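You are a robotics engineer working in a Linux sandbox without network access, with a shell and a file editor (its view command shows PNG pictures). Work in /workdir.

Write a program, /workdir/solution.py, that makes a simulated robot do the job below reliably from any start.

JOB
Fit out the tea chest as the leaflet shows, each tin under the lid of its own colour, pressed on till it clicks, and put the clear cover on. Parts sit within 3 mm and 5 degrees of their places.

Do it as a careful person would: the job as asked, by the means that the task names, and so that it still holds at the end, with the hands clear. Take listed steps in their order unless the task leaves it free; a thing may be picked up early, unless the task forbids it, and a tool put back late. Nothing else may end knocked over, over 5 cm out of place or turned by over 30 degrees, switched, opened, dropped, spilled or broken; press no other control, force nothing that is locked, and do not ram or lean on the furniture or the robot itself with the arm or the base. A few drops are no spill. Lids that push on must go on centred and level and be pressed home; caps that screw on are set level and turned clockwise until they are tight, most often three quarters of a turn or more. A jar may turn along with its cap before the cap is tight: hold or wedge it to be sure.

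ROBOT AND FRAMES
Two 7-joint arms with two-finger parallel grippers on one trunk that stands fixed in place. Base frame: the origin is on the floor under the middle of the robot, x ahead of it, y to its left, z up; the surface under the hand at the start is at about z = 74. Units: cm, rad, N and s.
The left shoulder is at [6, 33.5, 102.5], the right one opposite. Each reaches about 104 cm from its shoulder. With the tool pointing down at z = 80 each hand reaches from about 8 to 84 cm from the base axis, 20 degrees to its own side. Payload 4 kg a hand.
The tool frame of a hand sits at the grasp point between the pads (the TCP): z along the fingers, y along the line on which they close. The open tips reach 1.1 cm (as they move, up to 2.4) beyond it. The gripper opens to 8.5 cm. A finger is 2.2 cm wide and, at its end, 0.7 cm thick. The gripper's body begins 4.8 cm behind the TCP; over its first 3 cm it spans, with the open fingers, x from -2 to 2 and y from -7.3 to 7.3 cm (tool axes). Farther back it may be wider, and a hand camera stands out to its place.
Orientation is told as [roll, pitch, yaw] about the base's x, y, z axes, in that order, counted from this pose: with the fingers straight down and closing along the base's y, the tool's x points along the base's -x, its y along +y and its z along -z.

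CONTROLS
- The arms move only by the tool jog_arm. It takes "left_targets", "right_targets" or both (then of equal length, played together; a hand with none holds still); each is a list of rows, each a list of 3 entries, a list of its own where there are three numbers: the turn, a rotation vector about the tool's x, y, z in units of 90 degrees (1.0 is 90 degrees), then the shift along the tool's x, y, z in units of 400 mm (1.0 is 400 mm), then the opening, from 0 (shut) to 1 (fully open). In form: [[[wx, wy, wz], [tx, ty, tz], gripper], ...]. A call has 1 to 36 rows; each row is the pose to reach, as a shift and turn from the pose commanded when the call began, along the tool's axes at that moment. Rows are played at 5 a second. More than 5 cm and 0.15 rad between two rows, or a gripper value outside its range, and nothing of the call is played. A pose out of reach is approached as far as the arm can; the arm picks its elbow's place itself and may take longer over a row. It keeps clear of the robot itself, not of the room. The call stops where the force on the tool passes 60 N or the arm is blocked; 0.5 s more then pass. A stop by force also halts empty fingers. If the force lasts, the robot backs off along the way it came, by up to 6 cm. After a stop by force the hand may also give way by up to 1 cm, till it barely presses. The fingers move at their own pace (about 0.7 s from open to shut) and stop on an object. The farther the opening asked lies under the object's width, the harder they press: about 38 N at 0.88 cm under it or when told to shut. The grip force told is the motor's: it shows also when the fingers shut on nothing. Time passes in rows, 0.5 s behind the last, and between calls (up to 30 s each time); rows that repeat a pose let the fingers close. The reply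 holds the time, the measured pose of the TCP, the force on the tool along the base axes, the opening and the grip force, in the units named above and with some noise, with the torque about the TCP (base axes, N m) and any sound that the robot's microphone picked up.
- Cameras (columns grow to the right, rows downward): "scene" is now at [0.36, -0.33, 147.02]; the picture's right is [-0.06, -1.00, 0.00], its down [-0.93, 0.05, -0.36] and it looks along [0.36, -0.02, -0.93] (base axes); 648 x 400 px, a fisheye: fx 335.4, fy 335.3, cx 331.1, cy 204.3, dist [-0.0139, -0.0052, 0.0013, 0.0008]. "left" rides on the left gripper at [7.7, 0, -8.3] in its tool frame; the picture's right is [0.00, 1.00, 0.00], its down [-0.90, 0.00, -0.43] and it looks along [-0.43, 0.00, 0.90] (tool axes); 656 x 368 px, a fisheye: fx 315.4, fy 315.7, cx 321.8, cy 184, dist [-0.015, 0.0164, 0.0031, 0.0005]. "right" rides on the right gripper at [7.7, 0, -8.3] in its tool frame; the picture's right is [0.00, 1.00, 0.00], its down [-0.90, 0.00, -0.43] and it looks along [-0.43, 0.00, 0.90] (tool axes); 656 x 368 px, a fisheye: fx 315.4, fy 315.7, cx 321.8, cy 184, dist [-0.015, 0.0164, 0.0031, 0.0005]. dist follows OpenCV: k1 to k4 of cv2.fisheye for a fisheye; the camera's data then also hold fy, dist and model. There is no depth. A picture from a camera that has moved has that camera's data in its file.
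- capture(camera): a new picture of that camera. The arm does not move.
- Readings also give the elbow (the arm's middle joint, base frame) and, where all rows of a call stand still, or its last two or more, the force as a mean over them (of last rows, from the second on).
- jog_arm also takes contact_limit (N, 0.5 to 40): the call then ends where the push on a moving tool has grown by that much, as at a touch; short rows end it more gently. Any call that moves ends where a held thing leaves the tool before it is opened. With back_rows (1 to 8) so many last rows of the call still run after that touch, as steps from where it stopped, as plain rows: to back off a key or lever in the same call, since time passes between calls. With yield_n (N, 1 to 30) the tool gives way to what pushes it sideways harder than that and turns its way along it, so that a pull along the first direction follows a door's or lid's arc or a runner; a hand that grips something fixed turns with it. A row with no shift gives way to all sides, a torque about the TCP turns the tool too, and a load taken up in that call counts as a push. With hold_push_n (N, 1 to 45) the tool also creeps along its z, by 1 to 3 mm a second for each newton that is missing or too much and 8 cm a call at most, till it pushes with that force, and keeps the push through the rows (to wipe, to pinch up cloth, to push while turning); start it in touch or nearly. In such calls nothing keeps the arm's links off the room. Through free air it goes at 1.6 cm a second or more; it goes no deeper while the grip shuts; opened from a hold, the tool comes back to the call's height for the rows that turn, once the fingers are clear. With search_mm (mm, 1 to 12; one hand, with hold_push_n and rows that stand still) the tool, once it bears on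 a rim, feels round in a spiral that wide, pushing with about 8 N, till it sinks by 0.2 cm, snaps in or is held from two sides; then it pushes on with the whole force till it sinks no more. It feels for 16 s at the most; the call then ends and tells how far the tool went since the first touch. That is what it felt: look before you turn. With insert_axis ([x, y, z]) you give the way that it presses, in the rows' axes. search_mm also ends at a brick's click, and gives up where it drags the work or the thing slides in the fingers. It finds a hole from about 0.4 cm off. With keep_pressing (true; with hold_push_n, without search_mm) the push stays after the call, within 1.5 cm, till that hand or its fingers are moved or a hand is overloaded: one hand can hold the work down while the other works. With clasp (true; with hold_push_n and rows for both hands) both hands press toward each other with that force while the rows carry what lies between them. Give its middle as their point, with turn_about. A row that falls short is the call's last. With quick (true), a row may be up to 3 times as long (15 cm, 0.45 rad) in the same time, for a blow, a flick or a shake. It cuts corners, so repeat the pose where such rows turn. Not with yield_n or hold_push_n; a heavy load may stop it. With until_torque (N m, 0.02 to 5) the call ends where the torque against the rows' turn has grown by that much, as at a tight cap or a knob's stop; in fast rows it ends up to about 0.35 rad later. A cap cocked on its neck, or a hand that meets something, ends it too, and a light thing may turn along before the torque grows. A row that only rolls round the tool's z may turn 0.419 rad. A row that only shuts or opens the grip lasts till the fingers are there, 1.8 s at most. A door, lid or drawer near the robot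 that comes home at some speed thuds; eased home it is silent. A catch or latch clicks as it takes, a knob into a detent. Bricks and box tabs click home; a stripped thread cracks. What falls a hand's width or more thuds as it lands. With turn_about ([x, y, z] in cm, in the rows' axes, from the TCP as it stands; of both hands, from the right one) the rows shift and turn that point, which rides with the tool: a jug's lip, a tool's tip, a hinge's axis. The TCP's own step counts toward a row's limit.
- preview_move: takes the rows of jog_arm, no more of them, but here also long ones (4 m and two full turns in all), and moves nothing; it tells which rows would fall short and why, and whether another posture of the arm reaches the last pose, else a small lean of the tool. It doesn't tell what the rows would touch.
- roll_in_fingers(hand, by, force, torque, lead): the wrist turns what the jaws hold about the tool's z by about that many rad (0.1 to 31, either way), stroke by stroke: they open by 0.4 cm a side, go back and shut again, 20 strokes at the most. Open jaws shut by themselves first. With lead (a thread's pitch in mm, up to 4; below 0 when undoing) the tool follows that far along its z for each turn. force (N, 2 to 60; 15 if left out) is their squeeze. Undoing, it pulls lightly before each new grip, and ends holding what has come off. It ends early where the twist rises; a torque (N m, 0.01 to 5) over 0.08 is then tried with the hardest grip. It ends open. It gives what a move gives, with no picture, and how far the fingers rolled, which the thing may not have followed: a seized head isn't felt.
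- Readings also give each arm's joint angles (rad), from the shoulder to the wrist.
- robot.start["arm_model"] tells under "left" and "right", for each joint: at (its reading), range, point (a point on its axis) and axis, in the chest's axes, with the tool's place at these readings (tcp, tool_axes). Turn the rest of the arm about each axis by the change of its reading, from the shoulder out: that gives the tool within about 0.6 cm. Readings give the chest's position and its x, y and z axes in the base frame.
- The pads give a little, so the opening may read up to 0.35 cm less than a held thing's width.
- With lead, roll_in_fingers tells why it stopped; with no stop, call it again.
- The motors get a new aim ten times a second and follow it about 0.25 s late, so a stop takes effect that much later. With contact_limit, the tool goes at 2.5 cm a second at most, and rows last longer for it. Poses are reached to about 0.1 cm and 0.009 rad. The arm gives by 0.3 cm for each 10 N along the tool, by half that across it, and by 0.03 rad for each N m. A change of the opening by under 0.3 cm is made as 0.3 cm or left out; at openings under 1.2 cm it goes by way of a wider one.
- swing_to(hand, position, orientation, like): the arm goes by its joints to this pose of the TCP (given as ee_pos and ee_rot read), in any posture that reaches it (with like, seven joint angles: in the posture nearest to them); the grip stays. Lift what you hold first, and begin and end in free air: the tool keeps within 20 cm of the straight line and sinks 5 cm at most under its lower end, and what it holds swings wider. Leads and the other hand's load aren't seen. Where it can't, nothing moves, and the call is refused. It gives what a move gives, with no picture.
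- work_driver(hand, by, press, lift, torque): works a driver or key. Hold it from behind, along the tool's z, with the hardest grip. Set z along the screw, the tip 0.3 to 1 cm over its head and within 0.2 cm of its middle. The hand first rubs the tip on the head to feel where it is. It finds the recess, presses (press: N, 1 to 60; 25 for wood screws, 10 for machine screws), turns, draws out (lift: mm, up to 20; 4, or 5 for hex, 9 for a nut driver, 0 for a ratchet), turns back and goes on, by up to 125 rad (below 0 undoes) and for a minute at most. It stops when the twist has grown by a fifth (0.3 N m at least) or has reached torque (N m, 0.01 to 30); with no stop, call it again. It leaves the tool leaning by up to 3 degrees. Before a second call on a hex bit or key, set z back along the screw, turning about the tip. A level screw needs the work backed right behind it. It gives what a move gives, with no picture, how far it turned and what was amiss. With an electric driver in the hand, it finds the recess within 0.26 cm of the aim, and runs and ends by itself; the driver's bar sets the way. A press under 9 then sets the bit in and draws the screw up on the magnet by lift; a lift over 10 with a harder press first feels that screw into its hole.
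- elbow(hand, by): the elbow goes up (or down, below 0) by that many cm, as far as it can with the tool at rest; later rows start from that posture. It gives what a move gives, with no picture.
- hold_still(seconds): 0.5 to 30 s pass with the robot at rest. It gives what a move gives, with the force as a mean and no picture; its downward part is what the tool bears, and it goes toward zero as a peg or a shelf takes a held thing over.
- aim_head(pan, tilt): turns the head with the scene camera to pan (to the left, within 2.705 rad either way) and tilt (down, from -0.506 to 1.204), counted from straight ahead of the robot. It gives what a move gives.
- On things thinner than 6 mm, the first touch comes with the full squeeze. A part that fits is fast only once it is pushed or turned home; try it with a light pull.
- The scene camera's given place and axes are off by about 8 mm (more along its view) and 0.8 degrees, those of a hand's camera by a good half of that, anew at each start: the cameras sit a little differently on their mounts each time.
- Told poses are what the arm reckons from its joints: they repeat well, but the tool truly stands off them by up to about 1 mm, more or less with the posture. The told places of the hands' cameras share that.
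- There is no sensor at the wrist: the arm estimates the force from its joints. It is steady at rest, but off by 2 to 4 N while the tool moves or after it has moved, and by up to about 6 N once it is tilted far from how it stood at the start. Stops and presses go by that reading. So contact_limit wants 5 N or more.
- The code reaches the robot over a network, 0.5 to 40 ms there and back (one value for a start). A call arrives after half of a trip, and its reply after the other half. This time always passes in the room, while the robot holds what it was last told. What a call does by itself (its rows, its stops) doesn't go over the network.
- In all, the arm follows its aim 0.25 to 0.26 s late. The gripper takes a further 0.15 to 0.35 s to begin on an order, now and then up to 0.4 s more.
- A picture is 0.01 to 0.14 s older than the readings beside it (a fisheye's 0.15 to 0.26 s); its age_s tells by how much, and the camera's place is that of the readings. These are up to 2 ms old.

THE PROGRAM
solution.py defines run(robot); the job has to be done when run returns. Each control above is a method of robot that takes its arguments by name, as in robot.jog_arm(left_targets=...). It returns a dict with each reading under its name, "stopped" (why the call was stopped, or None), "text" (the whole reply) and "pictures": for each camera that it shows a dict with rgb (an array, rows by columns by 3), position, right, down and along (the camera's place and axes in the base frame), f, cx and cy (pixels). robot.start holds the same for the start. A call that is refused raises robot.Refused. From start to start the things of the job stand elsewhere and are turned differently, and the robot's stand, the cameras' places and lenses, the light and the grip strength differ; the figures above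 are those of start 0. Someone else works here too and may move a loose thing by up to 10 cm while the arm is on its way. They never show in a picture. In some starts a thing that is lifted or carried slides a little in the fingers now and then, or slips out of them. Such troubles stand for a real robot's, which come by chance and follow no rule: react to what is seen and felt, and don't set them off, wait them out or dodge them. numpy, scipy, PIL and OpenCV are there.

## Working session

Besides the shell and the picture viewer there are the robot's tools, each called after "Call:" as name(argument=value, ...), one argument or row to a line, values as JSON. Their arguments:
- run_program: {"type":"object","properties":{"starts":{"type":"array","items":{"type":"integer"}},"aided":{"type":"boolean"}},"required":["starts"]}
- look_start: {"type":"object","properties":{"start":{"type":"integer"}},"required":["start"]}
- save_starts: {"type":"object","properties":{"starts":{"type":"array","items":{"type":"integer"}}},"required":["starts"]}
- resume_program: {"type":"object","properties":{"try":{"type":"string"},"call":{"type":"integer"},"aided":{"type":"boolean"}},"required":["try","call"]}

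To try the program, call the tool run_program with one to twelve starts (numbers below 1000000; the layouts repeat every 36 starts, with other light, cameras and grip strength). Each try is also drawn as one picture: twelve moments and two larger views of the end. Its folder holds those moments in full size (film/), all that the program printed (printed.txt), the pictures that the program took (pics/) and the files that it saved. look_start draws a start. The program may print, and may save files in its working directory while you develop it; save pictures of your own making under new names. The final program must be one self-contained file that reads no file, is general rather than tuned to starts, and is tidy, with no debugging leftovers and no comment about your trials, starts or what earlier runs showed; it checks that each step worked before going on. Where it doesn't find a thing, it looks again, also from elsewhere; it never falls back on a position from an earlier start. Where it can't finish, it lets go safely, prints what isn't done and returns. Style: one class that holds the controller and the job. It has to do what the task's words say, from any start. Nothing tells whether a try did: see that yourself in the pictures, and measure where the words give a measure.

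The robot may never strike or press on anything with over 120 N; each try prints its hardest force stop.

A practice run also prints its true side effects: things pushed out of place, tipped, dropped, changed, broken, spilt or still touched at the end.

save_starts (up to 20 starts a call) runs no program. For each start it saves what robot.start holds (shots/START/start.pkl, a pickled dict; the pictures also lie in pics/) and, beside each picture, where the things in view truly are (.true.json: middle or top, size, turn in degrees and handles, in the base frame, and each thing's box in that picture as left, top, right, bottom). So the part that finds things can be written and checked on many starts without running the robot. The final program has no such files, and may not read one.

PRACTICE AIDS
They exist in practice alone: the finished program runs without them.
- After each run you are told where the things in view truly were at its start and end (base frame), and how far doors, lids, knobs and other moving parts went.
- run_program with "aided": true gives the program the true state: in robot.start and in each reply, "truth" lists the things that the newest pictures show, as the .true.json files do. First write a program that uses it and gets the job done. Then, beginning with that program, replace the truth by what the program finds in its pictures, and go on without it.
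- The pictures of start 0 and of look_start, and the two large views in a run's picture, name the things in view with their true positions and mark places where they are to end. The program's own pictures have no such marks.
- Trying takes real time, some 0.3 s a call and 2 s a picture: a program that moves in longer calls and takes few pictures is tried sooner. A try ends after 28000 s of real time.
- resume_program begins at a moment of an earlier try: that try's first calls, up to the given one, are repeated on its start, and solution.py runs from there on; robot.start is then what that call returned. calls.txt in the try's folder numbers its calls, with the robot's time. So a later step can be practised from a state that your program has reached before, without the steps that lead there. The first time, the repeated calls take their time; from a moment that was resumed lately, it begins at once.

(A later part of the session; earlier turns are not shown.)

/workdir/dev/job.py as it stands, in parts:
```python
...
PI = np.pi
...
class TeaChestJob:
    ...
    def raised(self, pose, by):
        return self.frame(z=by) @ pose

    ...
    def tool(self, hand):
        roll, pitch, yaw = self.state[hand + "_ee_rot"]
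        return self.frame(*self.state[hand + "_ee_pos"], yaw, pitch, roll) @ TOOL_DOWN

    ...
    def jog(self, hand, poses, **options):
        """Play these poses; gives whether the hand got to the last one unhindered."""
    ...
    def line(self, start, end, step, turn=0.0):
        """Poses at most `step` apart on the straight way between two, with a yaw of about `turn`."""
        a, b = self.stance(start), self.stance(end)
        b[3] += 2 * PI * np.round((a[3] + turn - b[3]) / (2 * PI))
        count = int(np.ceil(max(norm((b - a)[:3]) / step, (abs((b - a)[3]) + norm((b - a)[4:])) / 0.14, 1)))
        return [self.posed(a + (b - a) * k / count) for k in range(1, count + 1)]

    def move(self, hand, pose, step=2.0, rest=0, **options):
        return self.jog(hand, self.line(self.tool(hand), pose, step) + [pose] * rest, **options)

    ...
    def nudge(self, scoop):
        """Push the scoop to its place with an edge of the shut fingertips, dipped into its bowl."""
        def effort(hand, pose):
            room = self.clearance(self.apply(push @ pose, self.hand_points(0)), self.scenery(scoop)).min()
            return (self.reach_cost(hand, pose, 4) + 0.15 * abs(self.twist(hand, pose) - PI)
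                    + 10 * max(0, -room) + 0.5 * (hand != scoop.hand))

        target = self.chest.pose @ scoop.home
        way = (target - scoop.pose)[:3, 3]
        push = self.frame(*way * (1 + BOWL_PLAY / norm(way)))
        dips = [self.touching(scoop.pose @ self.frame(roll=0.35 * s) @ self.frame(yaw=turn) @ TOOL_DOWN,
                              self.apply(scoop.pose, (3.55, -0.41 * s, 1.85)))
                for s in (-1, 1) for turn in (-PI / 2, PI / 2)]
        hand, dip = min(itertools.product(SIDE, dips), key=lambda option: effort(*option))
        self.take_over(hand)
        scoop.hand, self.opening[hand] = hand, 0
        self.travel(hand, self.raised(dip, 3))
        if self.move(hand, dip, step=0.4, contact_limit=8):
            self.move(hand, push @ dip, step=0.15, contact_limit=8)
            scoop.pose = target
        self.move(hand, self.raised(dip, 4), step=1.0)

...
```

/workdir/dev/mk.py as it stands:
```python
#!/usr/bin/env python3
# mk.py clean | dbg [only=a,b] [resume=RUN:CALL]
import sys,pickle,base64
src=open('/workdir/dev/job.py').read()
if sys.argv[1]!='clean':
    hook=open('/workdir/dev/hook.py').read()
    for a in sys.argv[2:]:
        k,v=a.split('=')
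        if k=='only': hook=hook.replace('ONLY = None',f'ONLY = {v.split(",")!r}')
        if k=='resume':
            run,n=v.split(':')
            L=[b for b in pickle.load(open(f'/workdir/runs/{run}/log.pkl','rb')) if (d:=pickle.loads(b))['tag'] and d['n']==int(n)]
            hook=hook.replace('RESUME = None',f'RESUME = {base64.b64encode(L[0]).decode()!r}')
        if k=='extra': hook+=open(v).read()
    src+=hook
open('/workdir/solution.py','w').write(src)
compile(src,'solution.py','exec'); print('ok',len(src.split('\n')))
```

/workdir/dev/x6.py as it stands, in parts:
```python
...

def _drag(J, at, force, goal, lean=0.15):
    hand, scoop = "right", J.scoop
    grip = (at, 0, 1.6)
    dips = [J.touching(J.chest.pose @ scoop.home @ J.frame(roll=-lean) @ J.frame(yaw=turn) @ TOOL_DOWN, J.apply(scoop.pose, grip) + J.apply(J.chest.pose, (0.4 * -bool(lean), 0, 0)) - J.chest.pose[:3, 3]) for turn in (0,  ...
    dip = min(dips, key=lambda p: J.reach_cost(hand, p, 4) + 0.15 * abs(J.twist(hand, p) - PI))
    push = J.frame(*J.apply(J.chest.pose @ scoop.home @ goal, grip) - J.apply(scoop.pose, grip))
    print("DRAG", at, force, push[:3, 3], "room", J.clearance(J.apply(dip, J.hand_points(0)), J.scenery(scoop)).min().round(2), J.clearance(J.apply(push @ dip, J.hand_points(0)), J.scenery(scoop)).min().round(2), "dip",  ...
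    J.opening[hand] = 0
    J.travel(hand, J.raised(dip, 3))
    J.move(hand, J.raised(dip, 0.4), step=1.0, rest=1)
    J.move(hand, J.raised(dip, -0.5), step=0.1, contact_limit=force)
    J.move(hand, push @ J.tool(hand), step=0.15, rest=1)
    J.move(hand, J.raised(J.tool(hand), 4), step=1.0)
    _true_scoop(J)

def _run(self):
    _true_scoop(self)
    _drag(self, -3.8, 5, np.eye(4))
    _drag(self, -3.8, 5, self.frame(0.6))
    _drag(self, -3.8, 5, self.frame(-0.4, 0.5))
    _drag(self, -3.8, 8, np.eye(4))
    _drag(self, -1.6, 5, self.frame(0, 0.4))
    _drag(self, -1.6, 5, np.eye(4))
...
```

Call:
resume_program(
  try="041_start67",
  call=393,
  aided=true,
)

```text
start 67: the program ran to its end; ended at 784 s after 44 calls; force stops 0; side effects: none; picture: runs/042_start67/film.png
truly, at the start (base frame, cm): tea chest middle [53.2, -5.8, 76.1], turned -92.0 degrees; short divider middle [68.4, 22.9, 77.5], turned -72.0 degrees; short divider middle [71.2, 23.8, 77.5], turned -72.0 degrees; short divider middle [74.1, 24.8, 77.5], turned -72.0 degrees; long divider middle [76.9, 25.7, 77.5], turned -72.0 degrees; red tea tin middle [68.3, 4.5, 76.6], turned -101.0 degrees; green tea tin middle [38.7, -1.4, 76.6], turned 85.0 degrees; yellow tea tin middle [41.1, 28.0, 76.6], turned -64.0 degrees; blue tea tin middle [52.5, 35.5, 76.6], turned 91.0 degrees; white tea tin middle [47.4, 15.7, 76.6], turned -101.0 degrees; purple tea tin middle [57.6, 20.8, 76.6], turned 86.0 degrees; tea scoop middle [65.8, -7.2, 75.1], turned 1.0 degrees; clear chest cover middle [81.3, -45.4, 77.0], turned 14.0 degrees; red tin lid middle [57.4, -56.4, 74.6], turned 33.0 degrees; green tin lid middle [61.0, -47.6, 74.6], turned -15.0 degrees; yellow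 tin lid middle [68.1, -20.9, 74.6], turned -81.0 degrees
truly, at the end (base frame, cm): tea chest middle [53.2, -5.8, 76.1], turned -92.0 degrees; short divider middle [53.4, -0.2, 76.4], turned 178.0 degrees; short divider middle [53.1, -6.8, 76.4], turned 178.0 degrees; short divider middle [52.8, -13.2, 76.4], turned 178.0 degrees; long divider middle [53.1, -4.0, 76.4], turned -93.0 degrees; red tea tin middle [56.9, 2.9, 77.3], turned -101.0 degrees; green tea tin middle [56.6, -3.5, 77.3], turned 73.0 degrees; yellow tea tin middle [56.3, -10.1, 77.3], turned -87.0 degrees; blue tea tin middle [50.3, 3.1, 77.3], turned 47.0 degrees; white tea tin middle [50.1, -3.3, 77.3], turned -111.0 degrees; purple tea tin middle [49.8, -9.9, 77.3], turned 57.0 degrees; tea scoop middle [52.9, -15.7, 75.8], turned -101.0 degrees; clear chest cover middle [81.3, -45.4, 77.0], turned 14.0 degrees; red tin lid middle [56.9, 2.9, 79.6], turned 91.0 degrees; green tin lid middle [56.6, -3.5, 79.6], turned 27.0 degrees; yellow tin lid middle [56.3, -10.1, 79.6], turned -65.0 degrees
om -0.11 -0.11 dip [ 51.4  -14.88  78.78] [-0.01 -0.15 -0.99]
TRUE -0.25 +0.05 -9.0  z 75.8 chest [53.2, -5.8, 76.1]
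DRAG -1.6 5 [-0.13 -0.44  0.  ] room -0.11 -0.11 dip [ 51.4  -14.88  78.78] [-0.01 -0.15 -0.99]
TRUE -0.25 +0.05 -9.0  z 75.8 chest [53.2, -5.8, 76.1]
calls 437 cpu 1 robot time 783.6
```

```bash
cd /workdir; cut -c1-200 runs/042_start67/log.txt
```

```text
  [394] t717 look_at>travel 5  R [ 55.01 -16.08  87.94] [-0.002, 0.299, -0.307] F[-0.8, -1.2, -2.3] w8.53 g0.0
  [395] look right (look_at)
TRUE -0.25 +0.05 -9.0  z 75.8 chest [53.2, -5.8, 76.1]
DRAG -3.8 5 [-0.17 -0.76  0.  ] room -0.17 -0.11 dip [ 49.23 -14.48  78.78] [-0.01 -0.15 -0.99]
  [396] t723 _drag>travel 29  R [ 49.23 -14.46  81.67] [0.147, 0.002, 3.105] F[-0.2, -0.5, -1.4] w0.0 g34.1
  [397] t724 _drag>move 4  R [ 49.2  -14.42  79.25] [0.147, 0.002, 3.105] F[0.1, 0.0, -0.9] w0.0 g34.9
  [398] t726 _drag>move 10 {'contact_limit': 5} R [ 49.27 -14.5   78.98] [0.147, 0.002, 3.105] F[-0.1, 0.3, -1.0] w0.0 g34.7  !! stopped in row 7 (right hand): touch
  [399] t728 _drag>move 7  R [ 49.06 -15.28  78.99] [0.145, 0.002, 3.105] F[0.1, 0.7, -1.4] w0.0 g34.3
  [400] t730 _drag>move 4  R [ 49.07 -15.26  83.06] [0.152, -0.002, 3.107] F[-0.5, 0.1, -1.6] w0.0 g34.5
  [401] t732 look_at>travel 7  R [ 51.1  -15.78  87.86] [0.0, 0.302, 3.11] F[1.3, -0.6, -1.9] w8.53 g0.1
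  [402] look right (look_at)
TRUE -0.25 +0.05 -9.0  z 75.8 chest [53.2, -5.8, 76.1]
DRAG -3.8 5 [ 0.43 -0.78  0.  ] room -0.17 -0.11 dip [ 49.23 -14.48  78.78] [-0.01 -0.15 -0.99]
  [403] t734 _drag>travel 8  R [ 49.14 -14.54  81.74] [0.154, 0.0, 3.105] F[-0.4, 0.4, -1.5] w0.0 g30.0
  [404] t735 _drag>move 4  R [ 49.27 -14.46  79.17] [0.145, -0.002, 3.105] F[0.5, -1.1, -1.2] w0.0 g30.6
  [405] t737 _drag>move 9 {'contact_limit': 5} R [ 49.24 -14.43  78.98] [0.145, -0.002, 3.105] F[-0.5, -0.7, -1.6] w0.0 g30.7  !! stopped in row 7 (right hand): touch
  [406] t739 _drag>move 7  R [ 49.75 -15.23  78.99] [0.145, -0.002, 3.105] F[-0.4, 0.5, -2.3] w0.0 g30.2
  [407] t740 _drag>move 4  R [ 49.72 -15.25  83.04] [0.145, -0.002, 3.105] F[0.3, -0.2, -2.4] w0.0 g30.8
  [408] t742 look_at>travel 7  R [ 50.94 -15.76  87.9 ] [0.005, 0.3, 3.108] F[0.0, -1.2, -1.4] w8.53 g0.1
  [409] look right (look_at)
TRUE -0.25 +0.05 -9.0  z 75.8 chest [53.2, -5.8, 76.1]
DRAG -3.8 5 [-0.55 -0.25  0.  ] room -0.17 -0.13 dip [ 49.23 -14.48  78.78] [-0.01 -0.15 -0.99]
  [410] t745 _drag>travel 8  R [ 49.25 -14.44  81.78] [0.152, 0.005, 3.107] F[-0.6, -0.1, -1.1] w0.0 g33.1
  [411] t746 _drag>move 4  R [ 49.18 -14.51  79.16] [0.15, -0.004, 3.107] F[0.9, 0.4, -1.3] w0.0 g33.5
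  [412] t748 _drag>move 9 {'contact_limit': 5} R [ 49.26 -14.52  78.97] [0.152, -0.004, 3.107] F[-0.5, -0.4, -0.8] w0.0 g33.6  !! stopped in row 5 (right hand): touch
  [413] t749 _drag>move 6  R [ 48.73 -14.75  79.01] [0.15, -0.004, 3.107] F[1.3, 0.3, -1.5] w0.0 g33.5
  [414] t751 _drag>move 4  R [ 48.69 -14.84  83.01] [0.15, -0.002, 3.107] F[-0.3, -0.3, -2.6] w0.0 g33.3
  [415] t753 look_at>travel 7  R [ 50.96 -15.74  87.87] [-0.002, 0.3, 3.101] F[0.1, -0.1, -1.4] w8.53 g0.1
  [416] look right (look_at)
TRUE -0.25 +0.05 -9.0  z 75.8 chest [53.2, -5.8, 76.1]
DRAG -3.8 8 [-0.17 -0.76  0.  ] room -0.17 -0.11 dip [ 49.23 -14.48  78.78] [-0.01 -0.15 -0.99]
  [417] t755 _drag>travel 8  R [ 49.21 -14.57  81.78] [0.15, -0.003, 3.108] F[0.2, 1.1, -1.5] w0.0 g34.2
  [418] t756 _drag>move 4  R [ 49.29 -14.44  79.19] [0.152, 0.005, 3.11] F[-0.4, -0.2, -1.6] w0.0 g33.8
  [419] t758 _drag>move 10 {'contact_limit': 8} R [ 49.26 -14.44  78.99] [0.15, 0.004, 3.11] F[-0.2, 0.4, 0.3] w0.0 g34.4  !! stopped in row 8 (right hand): touch
  [420] t760 _drag>move 7  R [ 49.1  -15.15  79.02] [0.15, 0.005, 3.11] F[0.1, 0.7, -2.4] w0.0 g34.5
  [421] t762 _drag>move 4  R [ 49.1  -15.22  83.01] [0.15, -0.002, 3.108] F[-0.1, 0.0, -2.3] w0.0 g33.9
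  [422] t764 look_at>travel 7  R [ 51.04 -15.83  87.94] [-0.004, 0.302, 3.107] F[0.0, 0.2, -0.6] w8.53 g0.0
  [423] look right (look_at)
TRUE -0.25 +0.05 -9.0  z 75.8 chest [53.2, -5.8, 76.1]
DRAG -1.6 5 [-0.12 -0.04  0.  ] room -0.11 -0.11 dip [ 51.4  -14.88  78.78] [-0.01 -0.15 -0.99]
  [424] t766 _drag>travel 8  R [ 51.41 -14.91  81.77] [0.149, -0.004, 3.105] F[-0.6, -0.7, -1.3] w0.0 g34.9
  [425] t767 _drag>move 4  R [ 51.35 -14.83  79.1 ] [0.148, 0.002, 3.105] F[0.1, -0.4, -1.4] w0.0 g34.2
  [426] t769 _drag>move 9 {'contact_limit': 5} R [ 51.4  -14.86  78.99] [0.15, 0.002, 3.107] F[-0.6, -2.0, -1.1] w0.0 g34.1  !! stopped in row 6 (right hand): touch
  [427] t770 _drag>move 2  R [ 51.27 -14.96  79.  ] [0.15, 0.002, 3.107] F[0.5, -0.5, -1.9] w0.0 g34.7
  [428] t771 _drag>move 4  R [ 51.26 -14.96  83.03] [0.148, 0.003, 3.107] F[-0.2, 0.5, -1.6] w0.0 g35.2
  [429] t773 look_at>travel 7  R [ 51.02 -15.75  87.87] [0.005, 0.3, 3.11] F[0.5, -0.8, -0.8] w8.53 g0.0
  [430] look right (look_at)
TRUE -0.25 +0.05 -9.0  z 75.8 chest [53.2, -5.8, 76.1]
DRAG -1.6 5 [-0.13 -0.44  0.  ] room -0.11 -0.11 dip [ 51.4  -14.88  78.78] [-0.01 -0.15 -0.99]
  [431] t776 _drag>travel 8  R [ 51.32 -14.92  81.81] [0.15, -0.005, 3.108] F[-0.1, 0.4, -1.7] w0.0 g33.5
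  [432] t777 _drag>move 4  R [ 51.45 -14.84  79.18] [0.15, 0.004, 3.108] F[-0.1, -0.2, -0.8] w0.0 g33.9
  [433] t779 _drag>move 10 {'contact_limit': 5} R [ 51.47 -14.85  78.97] [0.15, 0.004, 3.107] F[1.0, -1.0, -1.5] w0.0 g33.8  !! stopped in row 7 (right hand): touch
  [434] t780 _drag>move 5  R [ 51.35 -15.27  79.02] [0.15, 0.005, 3.107] F[0.7, 0.1, -1.6] w0.0 g33.9
  [435] t782 _drag>move 4  R [ 51.31 -15.29  82.97] [0.15, 0.005, 3.107] F[0.4, 0.1, -3.1] w0.0 g33.6
  [436] t784 look_at>travel 7  R [ 51.09 -15.85  87.91] [0.002, 0.293, 3.107] F[0.1, -1.5, -1.2] w8.53 g0.3
  [437] look right (look_at)
TRUE -0.25 +0.05 -9.0  z 75.8 chest [53.2, -5.8, 76.1]
calls 437 cpu 1 robot time 783.6
```

```bash
cd /workdir/dev; python3 - <<'E'
s=open('x6.py').read()
s=s.replace("""    J.move(hand, J.raised(dip, -0.5), step=0.1, contact_limit=force)
    J.move(hand, push @ J.tool(hand), step=0.15, rest=1)
""","""    J.move(hand, J.raised(dip, -0.5), step=0.1, contact_limit=6)
    here = J.tool(hand)
    J.jog(hand, [here] * 6 + J.line(here, push @ here, 0.1) + [push @ here], hold_push_n=force)
""")
s=s.replace("(0.4 * -bool(lean), 0, 0)","(0.25 * -bool(lean), 0, 0)")
s=s.replace("_drag(self, -3.8, 8,","_drag(self, -3.8, 10,")
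open('x6.py','w').write(s)
E
cd ..; python3 dev/mk.py dbg resume=041_start67:393 extra=/workdir/dev/x6.py
```

```text
ok 2042
```

Call:
resume_program(
  try="041_start67",
  call=393,
  aided=true,
)

```text
start 67: the program ran to its end; ended at 793 s after 44 calls; force stops 0; side effects: none; picture: runs/043_start67/film.png
truly, at the start (base frame, cm): tea chest middle [53.2, -5.8, 76.1], turned -92.0 degrees; short divider middle [68.4, 22.9, 77.5], turned -72.0 degrees; short divider middle [71.2, 23.8, 77.5], turned -72.0 degrees; short divider middle [74.1, 24.8, 77.5], turned -72.0 degrees; long divider middle [76.9, 25.7, 77.5], turned -72.0 degrees; red tea tin middle [68.3, 4.5, 76.6], turned -101.0 degrees; green tea tin middle [38.7, -1.4, 76.6], turned 85.0 degrees; yellow tea tin middle [41.1, 28.0, 76.6], turned -64.0 degrees; blue tea tin middle [52.5, 35.5, 76.6], turned 91.0 degrees; white tea tin middle [47.4, 15.7, 76.6], turned -101.0 degrees; purple tea tin middle [57.6, 20.8, 76.6], turned 86.0 degrees; tea scoop middle [65.8, -7.2, 75.1], turned 1.0 degrees; clear chest cover middle [81.3, -45.4, 77.0], turned 14.0 degrees; red tin lid middle [57.4, -56.4, 74.6], turned 33.0 degrees; green tin lid middle [61.0, -47.6, 74.6], turned -15.0 degrees; yellow tin lid middle [68.1, -20.9, 74.6], turned -81.0 degrees
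truly, at the end (base frame, cm): tea chest middle [53.2, -5.8, 76.1], turned -92.0 degrees; short divider middle [53.4, -0.2, 76.4], turned 178.0 degrees; short divider middle [53.1, -6.8, 76.4], turned 178.0 degrees; short divider middle [52.8, -13.2, 76.4], turned 178.0 degrees; long divider middle [53.1, -4.0, 76.4], turned -93.0 degrees; red tea tin middle [56.9, 2.9, 77.3], turned -101.0 degrees; green tea tin middle [56.7, -3.5, 77.3], turned 73.0 degrees; yellow tea tin middle [56.3, -10.1, 77.3], turned -87.0 degrees; blue tea tin middle [50.3, 3.1, 77.3], turned 47.0 degrees; white tea tin middle [50.1, -3.3, 77.3], turned -111.0 degrees; purple tea tin middle [49.8, -9.7, 77.3], turned 59.0 degrees; tea scoop middle [52.9, -15.7, 75.8], turned -101.0 degrees; clear chest cover middle [81.3, -45.4, 77.0], turned 14.0 degrees; red tin lid middle [56.9, 2.9, 79.6], turned 91.0 degrees; green tin lid middle [56.7, -3.5, 79.6], turned 27.0 degrees; yellow tin lid middle [56.3, -10.1, 79.6], turned -65.0 degrees
om -0.11 -0.11 dip [ 51.39 -15.03  78.78] [-0.01 -0.15 -0.99]
TRUE -0.25 +0.05 -9.0  z 75.8 chest [53.2, -5.8, 76.1]
DRAG -1.6 5 [-0.13 -0.44  0.  ] room -0.11 -0.11 dip [ 51.39 -15.03  78.78] [-0.01 -0.15 -0.99]
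TRUE -0.25 +0.05 -9.0  z 75.8 chest [53.2, -5.8, 76.1]
calls 437 cpu 1 robot time 793.3
```

```bash
cd /workdir; grep -v -E "look|travel" runs/043_start67/log.txt | cut -c1-200 
```

```text
TRUE -0.25 +0.05 -9.0  z 75.8 chest [53.2, -5.8, 76.1]
DRAG -3.8 5 [-0.17 -0.76  0.  ] room -0.17 -0.11 dip [ 49.23 -14.63  78.78] [-0.01 -0.15 -0.99]
  [397] t724 _drag>move 4  R [ 49.26 -14.61  79.17] [0.152, 0.007, 3.109] F[0.8, 0.0, -0.8] w0.0 g35.0
  [398] t726 _drag>move 9 {'contact_limit': 6} R [ 49.3  -14.58  78.98] [0.152, -0.002, 3.11] F[0.0, 0.1, -1.3] w0.0 g34.7  !! stopped in row 7 (right hand): touch
  [399] t730 _run>_drag 15 {'hold_push_n': 5} R [ 49.1  -15.23  78.98] [0.148, 0.002, 3.112] F[-0.8, 1.6, 4.0] w0.0 g34.3
  [400] t731 _drag>move 4  R [ 49.07 -15.43  82.67] [0.152, -0.002, 3.11] F[0.7, 0.0, -3.1] w0.0 g34.3
TRUE -0.25 +0.05 -9.0  z 75.8 chest [53.2, -5.8, 76.1]
DRAG -3.8 5 [ 0.43 -0.78  0.  ] room -0.17 -0.11 dip [ 49.23 -14.63  78.78] [-0.01 -0.15 -0.99]
  [404] t737 _drag>move 4  R [ 49.15 -14.66  79.12] [0.148, 0.002, 3.109] F[-0.3, -0.8, -1.2] w0.0 g28.8
  [405] t739 _drag>move 9 {'contact_limit': 6} R [ 49.28 -14.6   78.98] [0.148, 0.002, 3.109] F[-0.1, -0.1, -0.5] w0.0 g28.9  !! stopped in row 7 (right hand): touch
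  [406] t742 _run>_drag 16 {'hold_push_n': 5} R [ 49.67 -15.2   78.97] [0.145, -0.002, 3.105] F[-1.7, 1.0, 4.0] w0.0 g28.3
  [407] t744 _drag>move 4  R [ 49.64 -15.45  82.71] [0.146, -0.004, 3.103] F[0.0, 0.6, -1.9] w0.0 g28.5
TRUE -0.25 +0.05 -9.0  z 75.8 chest [53.2, -5.8, 76.1]
DRAG -3.8 5 [-0.55 -0.25  0.  ] room -0.17 -0.11 dip [ 49.23 -14.63  78.78] [-0.01 -0.15 -0.99]
  [411] t749 _drag>move 4  R [ 49.22 -14.73  79.18] [0.15, -0.002, 3.102] F[0.1, -0.1, -0.6] w0.0 g34.3
  [412] t751 _drag>move 10 {'contact_limit': 6} R [ 49.24 -14.63  79.01] [0.15, -0.002, 3.11] F[-0.4, 0.3, -1.4] w0.0 g34.5  !! stopped in row 8 (right hand): touch
  [413] t755 _run>_drag 14 {'hold_push_n': 5} R [ 48.94 -14.74  79.  ] [0.145, 0.007, 3.11] F[2.1, 1.8, 4.3] w0.0 g34.3
  [414] t756 _drag>move 4  R [ 48.76 -14.9   82.67] [0.15, 0.0, 3.11] F[0.3, 0.7, -2.0] w0.0 g34.9
TRUE -0.25 +0.05 -9.0  z 75.8 chest [53.2, -5.8, 76.1]
DRAG -3.8 10 [-0.17 -0.76  0.  ] room -0.17 -0.11 dip [ 49.23 -14.63  78.78] [-0.01 -0.15 -0.99]
  [418] t762 _drag>move 4  R [ 49.24 -14.6   79.13] [0.15, 0.002, 3.105] F[0.1, -0.3, -0.8] w0.0 g34.5
  [419] t763 _drag>move 9 {'contact_limit': 6} R [ 49.27 -14.59  78.98] [0.15, 0.002, 3.105] F[0.4, 0.8, 0.2] w0.0 g34.2  !! stopped in row 7 (right hand): touch
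  [420] t767 _run>_drag 15 {'hold_push_n': 10} R [ 49.2  -14.96  78.98] [0.14, 0.005, 3.11] F[0.2, 4.1, 8.3] w0.0 g34.0
  [421] t768 _drag>move 4  R [ 49.08 -15.49  82.46] [0.148, 0.0, 3.107] F[0.0, -0.3, -2.5] w0.0 g35.1
TRUE -0.25 +0.05 -9.0  z 75.8 chest [53.2, -5.8, 76.1]
DRAG -1.6 5 [-0.12 -0.04  0.  ] room -0.11 -0.11 dip [ 51.39 -15.03  78.78] [-0.01 -0.15 -0.99]
  [425] t774 _drag>move 4  R [ 51.36 -15.03  79.17] [0.15, 0.0, 3.112] F[0.0, 0.7, -0.4] w0.0 g23.8
  [426] t776 _drag>move 9 {'contact_limit': 6} R [ 51.35 -15.03  78.98] [0.15, 0.002, 3.107] F[-0.7, -0.3, -0.1] w0.0 g23.7  !! stopped in row 6 (right hand): touch
  [427] t778 _run>_drag 9 {'hold_push_n': 5} R [ 51.35 -15.04  78.98] [0.148, 0.003, 3.107] F[-0.3, 0.2, 4.7] w0.0 g23.3
  [428] t779 _drag>move 4  R [ 51.25 -15.06  82.69] [0.15, 0.003, 3.107] F[0.0, 0.2, -1.6] w0.0 g23.7
TRUE -0.25 +0.05 -9.0  z 75.8 chest [53.2, -5.8, 76.1]
DRAG -1.6 5 [-0.13 -0.44  0.  ] room -0.11 -0.11 dip [ 51.39 -15.03  78.78] [-0.01 -0.15 -0.99]
  [432] t785 _drag>move 4  R [ 51.46 -15.05  79.18] [0.15, 0.0, 3.108] F[-1.1, -0.6, -2.1] w0.0 g34.1
  [433] t787 _drag>move 10 {'contact_limit': 6} R [ 51.44 -15.01  78.99] [0.15, 0.0, 3.108] F[-0.8, -1.2, -0.9] w0.0 g34.2  !! stopped in row 7 (right hand): touch
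  [434] t790 _run>_drag 12 {'hold_push_n': 5} R [ 51.4  -15.3   78.99] [0.143, 0.002, 3.11] F[-0.2, 2.6, 3.4] w0.0 g33.9
  [435] t791 _drag>move 4  R [ 51.29 -15.54  82.67] [0.148, 0.0, 3.108] F[-0.1, -0.5, -2.9] w0.0 g33.8
TRUE -0.25 +0.05 -9.0  z 75.8 chest [53.2, -5.8, 76.1]
calls 437 cpu 1 robot time 793.3
```

```bash
cd /workdir/dev; python3 - <<'E'
s=open('x6.py').read()
s=s.replace("lean=0.15","lean=0").replace("for turn in (0, PI)","for turn in (-PI / 2, PI / 2)")
open('x6.py','w').write(s)
E
cd ..; python3 dev/mk.py dbg resume=041_start67:393 extra=/workdir/dev/x6.py
```

```text
ok 2042
```

Call:
resume_program(
  try="041_start67",
  call=393,
  aided=true,
)

```text
start 67: the program ran to its end; ended at 790 s after 44 calls; force stops 0; side effects: none; picture: runs/044_start67/film.png
truly, at the start (base frame, cm): tea chest middle [53.2, -5.8, 76.1], turned -92.0 degrees; short divider middle [68.4, 22.9, 77.5], turned -72.0 degrees; short divider middle [71.2, 23.8, 77.5], turned -72.0 degrees; short divider middle [74.1, 24.8, 77.5], turned -72.0 degrees; long divider middle [76.9, 25.7, 77.5], turned -72.0 degrees; red tea tin middle [68.3, 4.5, 76.6], turned -101.0 degrees; green tea tin middle [38.7, -1.4, 76.6], turned 85.0 degrees; yellow tea tin middle [41.1, 28.0, 76.6], turned -64.0 degrees; blue tea tin middle [52.5, 35.5, 76.6], turned 91.0 degrees; white tea tin middle [47.4, 15.7, 76.6], turned -101.0 degrees; purple tea tin middle [57.6, 20.8, 76.6], turned 86.0 degrees; tea scoop middle [65.8, -7.2, 75.1], turned 1.0 degrees; clear chest cover middle [81.3, -45.4, 77.0], turned 14.0 degrees; red tin lid middle [57.4, -56.4, 74.6], turned 33.0 degrees; green tin lid middle [61.0, -47.6, 74.6], turned -15.0 degrees;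 yellow tin lid middle [68.1, -20.9, 74.6], turned -81.0 degrees
truly, at the end (base frame, cm): tea chest middle [53.2, -5.8, 76.1], turned -92.0 degrees; short divider middle [53.4, -0.2, 76.4], turned 178.0 degrees; short divider middle [53.1, -6.8, 76.4], turned 178.0 degrees; short divider middle [52.8, -13.2, 76.4], turned 178.0 degrees; long divider middle [53.1, -4.0, 76.4], turned -93.0 degrees; red tea tin middle [56.9, 2.9, 77.3], turned -101.0 degrees; green tea tin middle [56.7, -3.5, 77.3], turned 73.0 degrees; blue tea tin middle [50.3, 3.1, 77.3], turned 47.0 degrees; white tea tin middle [50.1, -3.3, 77.3], turned -111.0 degrees; purple tea tin middle [49.9, -9.9, 77.3], turned 57.0 degrees; tea scoop middle [52.9, -15.7, 75.8], turned -101.0 degrees; clear chest cover middle [81.3, -45.4, 77.0], turned 14.0 degrees; red tin lid middle [56.9, 2.9, 79.6], turned 91.0 degrees; green tin lid middle [56.7, -3.5, 79.6], turned 27.0 degrees; yellow tin lid middle [56.3, -10.1, 79.6], turned -65.0 degrees; blue tin lid middle [50.3, 3.1, 79.6], turned 156.0 degrees
 -0.04  0.  ] room 0.21 0.27 dip [ 51.38 -15.41  78.77] [ 0.  0. -1.]
TRUE -0.25 +0.05 -9.0  z 75.8 chest [53.2, -5.8, 76.1]
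DRAG -1.6 5 [-0.13 -0.44  0.  ] room 0.21 0.59 dip [ 51.38 -15.41  78.77] [ 0.  0. -1.]
TRUE -0.25 +0.05 -9.0  z 75.8 chest [53.2, -5.8, 76.1]
calls 437 cpu 1 robot time 790.3
```

```bash
cd /workdir; grep -v -E "look|travel|move 4" runs/044_start67/log.txt | cut -c1-200 
```

```text
TRUE -0.25 +0.05 -9.0  z 75.8 chest [53.2, -5.8, 76.1]
DRAG -3.8 5 [-0.17 -0.76  0.  ] room 0.63 0.59 dip [ 49.21 -15.01  78.77] [ 0.  0. -1.]
  [398] t724 _drag>move 9 {'contact_limit': 6} R [ 49.2  -15.02  78.96] [0.002, -0.004, -1.604] F[-0.1, -0.6, -0.9] w0.0 g33.1  !! stopped in row 6 (right hand): touch
  [399] t727 _run>_drag 15 {'hold_push_n': 5} R [ 49.16 -15.34  78.96] [0.007, 0.005, -1.6] F[-0.8, 3.3, 5.8] w0.0 g32.6
TRUE -0.25 +0.05 -9.0  z 75.8 chest [53.2, -5.8, 76.1]
DRAG -3.8 5 [ 0.43 -0.78  0.  ] room 0.63 0.59 dip [ 49.21 -15.01  78.77] [ 0.  0. -1.]
  [405] t736 _drag>move 9 {'contact_limit': 6} R [ 49.25 -15.06  78.96] [0.003, 0.0, -1.606] F[-0.5, -0.5, -1.2] w0.0 g28.5  !! stopped in row 6 (right hand): touch
  [406] t740 _run>_drag 16 {'hold_push_n': 5} R [ 49.58 -15.59  78.97] [0.003, 0.005, -1.602] F[-2.8, 1.7, 5.3] w0.0 g32.9
TRUE -0.25 +0.05 -9.0  z 75.8 chest [53.2, -5.8, 76.1]
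DRAG -3.8 5 [-0.55 -0.25  0.  ] room 0.63 0.42 dip [ 49.21 -15.01  78.77] [ 0.  0. -1.]
  [412] t748 _drag>move 9 {'contact_limit': 6} R [ 49.23 -15.    78.96] [0.0, 0.0, -1.606] F[-0.6, -0.2, 0.3] w0.0 g34.6  !! stopped in row 7 (right hand): touch
  [413] t752 _run>_drag 14 {'hold_push_n': 5} R [ 48.94 -15.16  78.97] [0.007, 0.001, -1.606] F[2.3, 0.1, 6.4] w0.0 g32.6
TRUE -0.25 +0.05 -9.0  z 75.8 chest [53.2, -5.8, 76.1]
DRAG -3.8 10 [-0.17 -0.76  0.  ] room 0.63 0.59 dip [ 49.21 -15.01  78.77] [ 0.  0. -1.]
  [419] t761 _drag>move 10 {'contact_limit': 6} R [ 49.16 -15.04  78.99] [-0.001, -0.003, -1.602] F[-0.2, -0.3, -0.4] w0.0 g34.7  !! stopped in row 8 (right hand): touch
  [420] t764 _run>_drag 15 {'hold_push_n': 10} R [ 49.15 -15.49  78.95] [0.005, 0.005, -1.608] F[-1.6, 2.2, 11.5] w0.0 g32.7
TRUE -0.25 +0.05 -9.0  z 75.8 chest [53.2, -5.8, 76.1]
DRAG -1.6 5 [-0.12 -0.04  0.  ] room 0.21 0.27 dip [ 51.38 -15.41  78.77] [ 0.  0. -1.]
  [426] t773 _drag>move 9 {'contact_limit': 6} R [ 51.36 -15.39  78.97] [0.004, 0.005, -1.609] F[-1.3, -0.9, 0.1] w0.0 g32.8  !! stopped in row 6 (right hand): touch
  [427] t775 _run>_drag 9 {'hold_push_n': 5} R [ 51.36 -15.38  78.97] [0.007, 0.004, -1.609] F[-0.8, -1.2, 4.9] w0.0 g33.1
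TRUE -0.25 +0.05 -9.0  z 75.8 chest [53.2, -5.8, 76.1]
DRAG -1.6 5 [-0.13 -0.44  0.  ] room 0.21 0.59 dip [ 51.38 -15.41  78.77] [ 0.  0. -1.]
  [433] t784 _drag>move 9 {'contact_limit': 6} R [ 51.43 -15.38  78.97] [0.0, 0.002, -1.606] F[-0.7, -2.2, -1.8] w0.0 g33.7  !! stopped in row 6 (right hand): touch
  [434] t787 _run>_drag 12 {'hold_push_n': 5} R [ 51.38 -15.48  78.96] [0.005, 0.007, -1.602] F[-1.8, 3.2, 5.0] w0.0 g33.2
TRUE -0.25 +0.05 -9.0  z 75.8 chest [53.2, -5.8, 76.1]
calls 437 cpu 1 robot time 790.3
```

```bash
cd /workdir/dev; sed -n 1190,1275p job.py; sed -n 1283,1490p job.py
```

```text
    # ---------------------------------------------------------------- picking up

    def holds(self, hand):
        """Whether the fingers still have their part; one that is gone is taken to lie below them."""
        part = self.held[hand]
        if part and abs(self.state[hand + "_width"] - part.grasp.width + 0.03) > 0.38:
            x, y = (self.tool(hand) @ part.grip)[:2, 3]
            part.pose, part.stage, self.held[hand] = self.frame(x, y, TABLE), "astray", None
            home = self.chest.pose @ part.home
            if norm(home[:2, 3] - (x, y)) < {"scoop": 5, "short": 1, "long": 1}.get(part.kind, 0):
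                part.pose, part.stage = home, "placed"
            self.move(hand, self.within_reach(hand, self.raised(self.tool(hand), 4)))
        return self.held[hand] is not None

    def lookout(self, hand, part, pick, higher):
        """A pose over this one from which the camera sees a divider from above, other parts from the side."""
        if part.kind in HALF_LENGTH:
            return self.viewpoint(hand, self.apply(part.pose, 3.4 * UP), self.yaw(pick), 21 + higher)
        away = self.frame(yaw=self.yaw(pick))[:3, 0]
        offset = (pick[:3, :3] @ CAMERA_PLACE) @ away
        pose = self.frame(*away * min(0, -7 - offset)) @ self.raised(pick, 6.5 + higher)
        return self.off_leaflet(self.within_reach(hand, pose), self.bulk(hand))

    def approach(self, part):
        """Bring a hand over the part and measure it; gives the plan to take it, or None."""
        plan = self.plan(part)
        for attempt in range(5):
            hand, expected = plan.hand, part.pose
            self.take_over(hand)
            self.opening[hand] = 8.5
            self.travel(hand, self.lookout(hand, part, plan.pick, 1.5 * attempt))
            view = self.look(hand)
            found = self.locate(view, part)
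            if found:
                self.locate_neighbours(view, part)
            elif part.racked:
                self.find_anywhere(hand, self.rack)
            elif part.kind in HALF_LENGTH or not self.find(hand, part):
                break
            plan = self.plan(part)
            if found and plan.hand == hand and norm((part.pose - expected)[:3, 3]) < 3.5:
                return plan
        part.stage, part.racked = "astray", False
        return None

    def grab(self, part, plan, start=None):
        """Come to a part from `start`, or from above, and shut the fingers; gives whether it is held."""
        hand, grasp = plan.hand, plan.grasp
        self.opening[hand] = plan.opening
        if start is None:
            top = part.pose[2, 3] + max(solid[6] for solid in SOLIDS[part.kind])
            start = self.raised(plan.pick, top + 1.2 - self.apply(plan.pick, self.bulk(hand))[:, 2].min())
        part.missed.append(plan.pick)
        if not self.travel(hand, start, rest=2):
            return False
        self.move(hand, plan.pick, step=0.5, contact_limit=10)
        if norm((self.tool(hand) - plan.pick)[:3, 3]) < 0.35:
            self.set_opening(hand, max(0, grasp.width - 1.0))
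            width = self.state[hand + "_width"]
            if abs(width - grasp.width) < 0.4:
                part.grip = inv(grasp.pose)
                part.grip[[0, 2], 3] = (inv(self.tool(hand)) @ part.pose)[[0, 2], 3]
                part.grasp, part.hand, part.pose = grasp, hand, None
                part.racked, part.doubt, part.missed = False, None, []
                self.held[hand] = part
                return True
            self.set_opening(hand, max(plan.opening, width + 0.6))
        self.move(hand, start)
        return False

    def pick(self, part, plan, start=None):
        """Take the part and lift it; gives whether it came along. If not, it is sought where it was."""
        before = part.pose, part.stage
        if self.grab(part, plan, start):
            self.move(plan.hand, self.within_reach(plan.hand, self.raised(self.tool(plan.hand), 2.0)), step=0.7)
        if not self.holds(plan.hand):
            part.pose, part.stage = before
        return self.held[plan.hand] is not None

    def release(self, hand, pose):
        """Let go of the part at this pose, and draw the fingers up and away."""
        part, self.held[hand] = self.held[hand], None
        part.pose = pose
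        self.set_opening(hand, part.grasp.width + (0.4 if part.kind == "scoop" else 1.0))
        self.move(hand, self.within_reach(hand, self.raised(self.tool(hand), 3.5)), step=1.2)
    def free_place(self, hand, part, attitude, tried):
        """A pose on the bare table, away from those tried, where the hand can set the part down in this attitude."""
        spots = np.insert(self.spots(2.5), 2, TABLE, axis=1)
        points = self.apply(attitude, self.skin(SOLIDS[part.kind], 0.7)[:, :3])
        scenery = self.scenery(part) + [(pose, SOLIDS[part.kind]) for pose in tried]
        bulk = np.r_[self.bulk(hand), self.hand_points(part.grasp.width + 2)]
        room = self.clearance(spots + 0.3 * UP, scenery) - norm(points[:, :2], axis=1).max()
        costs = (np.maximum(0, 6 - room) + 3 * self.unhandiness(spots, [hand])
                 + 0.05 * norm(spots - self.chest.pose[:3, 3], axis=1))
        now = self.twist(hand, self.tool(hand))
        options = []
        for k, yaw in itertools.product(np.argsort(costs)[:12], CIRCLE):
            pose = self.frame(*spots[k] - points[:, 2].min() * UP, yaw) @ attitude
            tool = self.holding(part, pose)
            cramped = max(0, 2.5 - self.clearance(self.apply(tool, bulk), scenery).min())
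            twist = self.twist(hand, tool)
            options.append((costs[k] + 5 * cramped + self.reach_cost(hand, tool, 5)
                            + 0.15 * abs(twist - now) + 0.2 * abs(twist - PI), pose))
        return min(options, key=lambda option: option[0])[1]

    def put_down(self, hand):
        """Set the held part down on the table, upright if the grip allows that."""
        part, attitude, tried = self.held[hand], np.eye(4), []
        if not part.grasp.upright:
            attitude[:3, :3] = (TOOL_DOWN @ part.grip)[:3, :3]
        while self.holds(hand):
            pose = self.free_place(hand, part, attitude, tried)
            tried.append(pose)
            self.travel(hand, self.holding(part, pose, 4.5))
            if self.holds(hand):
                self.move(hand, self.holding(part, pose, -1.0), step=0.4, contact_limit=12)
            if self.holds(hand) and (self.height_over(part, pose) < 1.5 or len(tried) > 3):
                self.release(hand, pose)

    # ---------------------------------------------------------------- setting a fallen part up again

    def pinches(self, part):
        """Ways to hold a part from any side, each with how much it is to be avoided."""
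        x, _, half, thick, _, low, high = SOLIDS[part.kind][0]
        if part.kind in ROUND:
            heights, width = ((1.3, 2.6, 4.3), 5.05) if part.kind == "tin" else ((0.65,), 5.5)
            high = SOLIDS[part.kind][-1][6]
            groups = [([self.frame(z=z, yaw=yaw) for z in heights for yaw in CIRCLE], width, 0)]
            xs, short_of_axis = [0], 2.2
        else:
            xs, z, short_of_axis = x + np.linspace(-1, 1, 7) * (half - 1.2), (low + high) / 2, 0
            heights = (z - 0.8, z + 0.8) if part.kind in HALF_LENGTH else (z,)
            groups = [([self.frame(x, 0, z, yaw) for x in xs for z in heights for yaw in (0, PI)], 2 * thick, 0)]
        if part is not self.cover:
            groups.append(([self.frame(x, 0, (low + high) / 2, roll=s * PI / 2) for x in xs for s in (-1, 1)],
                           high - low, short_of_axis))
        leans = [self.frame(pitch=lean) for lean in CIRCLE]
        for (lines, width, back), bite in itertools.product(groups, (0.15, 0.4, 0.8, 1.3)):
            hand = self.hand_points(width)
            reach = self.frame(z=self.tip(width) - bite + back) @ TOOL_DOWN
            for line, lean in itertools.product(lines, leans):
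                pose = line @ lean @ reach
                upright = (abs(pose[2, 1]) < 0.1 and pose[2, 2] < -0.45
                           and self.apply(pose, hand)[:, 2].min() > 0.1)
                yield SimpleNamespace(pose=pose, width=width, upright=upright, direct=False,
                                      cost=2 * (1.3 - bite) + back / 2 + 0.1 * abs(line[0, 3]))

    def room(self, tools, points, scenery):
        """For each pose of a tool, how free these points of it are, there and on the way in."""
        points = np.vstack([points - back * UP for back in (0, 2.5, 5)])
        world = np.einsum("nij,pj->npi", tools[:, :3, :3], points) + tools[:, None, :3, 3]
        return self.clearance(world, scenery).min(1), world[..., 2].min(1) - TABLE

    def surroundings(self, part):
        return [s for s in self.scenery(part) if self.clearance(part.pose[:3, 3], [s]) < 26]

    @staticmethod
    def misses(part, pick):
        """How often about this grasp has missed the part where it lies."""
        return sum(np.abs(pick - missed).max() < 0.8 for missed in part.missed)

    def plan_fetch(self, part):
        """The best hand and pinch for lifting a part as it lies, with the plan to hand it over if need be.

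        Gives None if no pinch has room and is in reach.
        """
        scenery, hopeless = self.surroundings(part), HOPELESS + 2 * len(part.missed)
        options = []
        for width, group in itertools.groupby(self.pinches(part), lambda grasp: grasp.width):
            ways = []
            for grasp, tilt in itertools.product(group, (0, 0.25, 0.5) if width < 1.5 else (0,)):
                pick = part.pose @ grasp.pose
                if pick[2, 2] < -0.45 and tilt < abs(pick[2, 1]) + 0.15:
                    pick = self.turned(pick, (self.tip(width) - 0.3) * UP, 0, 0, np.copysign(tilt, pick[2, 1]))
                    ways.append((grasp, pick, grasp.cost + 4 * (not grasp.upright) + 6 * tilt))
            picks = np.array([way[1] for way in ways]).reshape(-1, 4, 4)
            shut, above = self.room(picks, self.hand_points(width), scenery)
            for gap in (1.2, 2.4):
                points = self.hand_points(width + gap)
                room = np.minimum(shut, self.room(picks, points, scenery)[0])
                own = self.room(picks, points, [(part.pose, SOLIDS[part.kind])])[0]
                extras = (4 * np.maximum(0, 0.8 - room) + 30 * np.maximum(0, 0.1 - np.minimum(room, own))
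                          + 60 * np.maximum(0, 0.05 - above) + 3 * (1 + picks[:, 2, 2]) + 1.5 * (gap < 2))
                options += [SimpleNamespace(cost=cost + extra, hand=hand, pick=pick, grasp=grasp,
                                            opening=width + gap, passing=None)
                            for (grasp, pick, cost), extra in zip(ways, extras) for hand in SIDE
                            if cost + extra < hopeless and norm(self.to_wrist(hand, pick)) < REACH_MAX + 1]
        plans = sorted(options, key=lambda plan: plan.cost)[:800]
        for plan in plans:
            plan.cost += (self.reach_cost(plan.hand, plan.pick, 5) + 3 * self.misses(part, plan.pick)
                          + 0.01 * norm(self.to_wrist(plan.hand, plan.pick)))
        tried = []
        for plan in sorted((plan for plan in plans if plan.cost < hopeless), key=lambda plan: plan.cost):
            if plan.grasp.upright:
                tried.append(plan)
                break
            if len(tried) < 6 and all(np.abs(plan.pick - other.pick).max() > 0.9 for other in tried):
                plan.passing = self.plan_passing(plan.hand, part, plan.grasp)
                plan.cost += plan.passing.cost
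                tried.append(plan)
        return min(tried, key=lambda plan: plan.cost, default=None)

    def sweeps(self, points, scenery):
        """For a part with these points: level shifts toward free room in easy reach, each with its cost."""
        lengths = np.arange(0, 9.1, 0.5)
        for angle in CIRCLE:
            way = np.array([np.cos(angle), np.sin(angle), 0])
            track = points + lengths[:, None, None] * way
            room = self.clearance(track, scenery)
            squeeze = np.maximum.accumulate(np.maximum(0, min(room[0].min(), 0) - room.min(1)))
            costs = (2 * np.maximum(0, 4 - room) + self.unhandiness(track, SIDE)).mean(1)
            costs += 15 * squeeze + 0.05 * lengths + 2 * np.maximum(0, 3 - lengths) - costs[0]
            yield costs.min(), way, lengths[costs.argmin()]

    def plan_shove(self, part):
        """The best hand, first pose and shift for pushing a part with the shut fingertips."""
        scenery, own = self.surroundings(part), [(part.pose, SOLIDS[part.kind])]
        points, fingers = self.apply(part.pose, self.skin(own[0][1], 0.8)[:, :3]), self.hand_points(0)
        middle = points.mean(0)
        stances = [(hand, abs(lean), self.touching(
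            self.frame(yaw=self.bearing(hand, middle), pitch=-lean) @ self.frame(yaw=twist) @ TOOL_DOWN, 0))
            for hand in SIDE for lean in (-0.35, 0, 0.35, 0.7, 1.0) for twist in (PI / 2, PI, -PI / 2)]
        options = []
        for cost, way, length in sorted(self.sweeps(points, scenery), key=lambda sweep: sweep[0])[:12]:
            across = (points - middle) @ np.cross(UP, way)
            for aside, height, back in itertools.product((0, -0.4, 0.4, -0.8, 0.8), (0.1, 0.5, 0.8), (2, 3.5)):
                lane = points[np.abs(across - aside * across.max()) < 0.9]
                level = max(lane[:, 2].min() + height * np.ptp(lane[:, 2]), TABLE + 0.15)
                lane = lane[lane[:, 2] > min(level, lane[:, 2].max() - 0.1)]
                start = self.frame(*lane[(lane @ way).argmin(), :2] - back * way[:2], level)
                shift = self.frame(*(length + back - 1) * way)
                options += [SimpleNamespace(cost=cost + 2 * abs(aside) + 2 * lean + height + 0.2 * back, hand=hand,
                                            start=start @ pose, shift=shift) for hand, lean, pose in stances]
        best = None
        for plan in sorted(options, key=lambda option: option.cost):
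            if best and plan.cost > best.cost:
                break
            plan.cost += (5 * max(self.strain(plan.hand, pose) for pose in (plan.start, plan.shift @ plan.start))
                          + 3 * self.misses(part, plan.start))
            if not best or plan.cost < best.cost:
                descent = self.apply(plan.start, fingers) + np.arange(0, 7, 1.5)[:, None, None] * UP
                track = descent[0] + np.linspace(0, 1, 9)[:, None, None] * plan.shift[:3, 3]
                room = min(self.clearance(descent, scenery + own).min(), self.clearance(track, scenery).min())
                plan.cost += 3 * max(0, 1 - room) + 20 * max(0, 0.2 - room)
                best = plan if not best or plan.cost < best.cost else best
        return best

    def shove(self, part):
        """Push a part that cannot be taken where it lies."""
        plan = self.plan_shove(part)
        hand, start = plan.hand, plan.start
        self.take_over(hand)
        self.opening[hand] = 0
        part.missed.append(start)
        if self.travel(hand, self.raised(start, 4)) and self.move(hand, start, step=0.5, contact_limit=10):
            self.move(hand, plan.shift @ start, step=0.4, contact_limit=10)
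            part.pose = self.frame(*(self.tool(hand) - start)[:3, 3] * (0.8, 0.8, 0)) @ part.pose
        self.move(hand, self.within_reach(hand, self.frame(*4 * UP - 0.2 * plan.shift[:3, 3]) @ self.tool(hand)))

    def plan_passing(self, giver, part, given):
        """How and where the other hand takes over a part that is held by the given grasp, to stand it up."""
        taker = "left" if giver == "right" else "right"
        obstacles = [(given.pose, self.hand_solids(given.width + 1) + HAND_BODY)]
        grasps = [grasp for grasp in self.pinches(part) if grasp.upright]
        width, poses = grasps[0].width, np.array([grasp.pose for grasp in grasps])
        points = np.r_[self.hand_points(width), self.skin(self.hand_solids(width + 2.4) + HAND_BODY, 3)[:, :3]]
        costs = 4 * np.maximum(0, 1.5 - self.room(poses, points, obstacles)[0]) + 3 * (1 + poses[:, 2, 2])
        costs += 10 * np.maximum(0, poses[:, :3, 2] @ given.pose[:3, 2] - 0.1) + [g.cost for g in grasps]
        options = []
        for k in np.argsort(costs)[:16]:
            tools = {giver: given.pose, taker: poses[k]}
            apart = (tools["right"] - tools["left"])[:3, 2]
            facing = np.eye(4)
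            facing[:3, :3] = Rotation.align_vectors([(0, 1, 0)], [apart])[0].as_matrix()
            hull = np.vstack([self.apply(tool, points[::4]) for tool in tools.values()])
            for x, pitch in itertools.product((44, 56), CIRCLE):
                pose = self.frame(x, 0, 0, 0, pitch) @ facing
                pose = self.raised(pose, CLEAR + 1 - self.apply(pose, hull)[:, 2].min())
                cost = costs[k] + 0.1 * (pose[2, 3] - CLEAR)
                for hand, tool in tools.items():
                    cost += (5 * self.strain(hand, pose @ tool) + 0.3 * abs(self.twist(hand, pose @ tool) - PI)
                             + 3 * max(0, (pose @ tool)[2, 2] + 0.3))
                options.append(SimpleNamespace(cost=cost, hand=taker, pick=pose @ poses[k], grasp=grasps[k],
                                               opening=width + 2.4, pose=pose))
        return min(options, key=lambda option: option.cost)

    def hand_over(self, giver, part, plan):
        """Pass the part to the other hand; gives the hand that has it afterwards."""
        if not self.travel(giver, plan.pose @ inv(part.grip)) or not self.holds(giver):
            return giver
        part.pose, opening = self.tool(giver) @ part.grip, part.grasp.width + 1.6
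        if not self.grab(part, plan, plan.pick @ self.frame(z=-9)):
            part.pose = None
```

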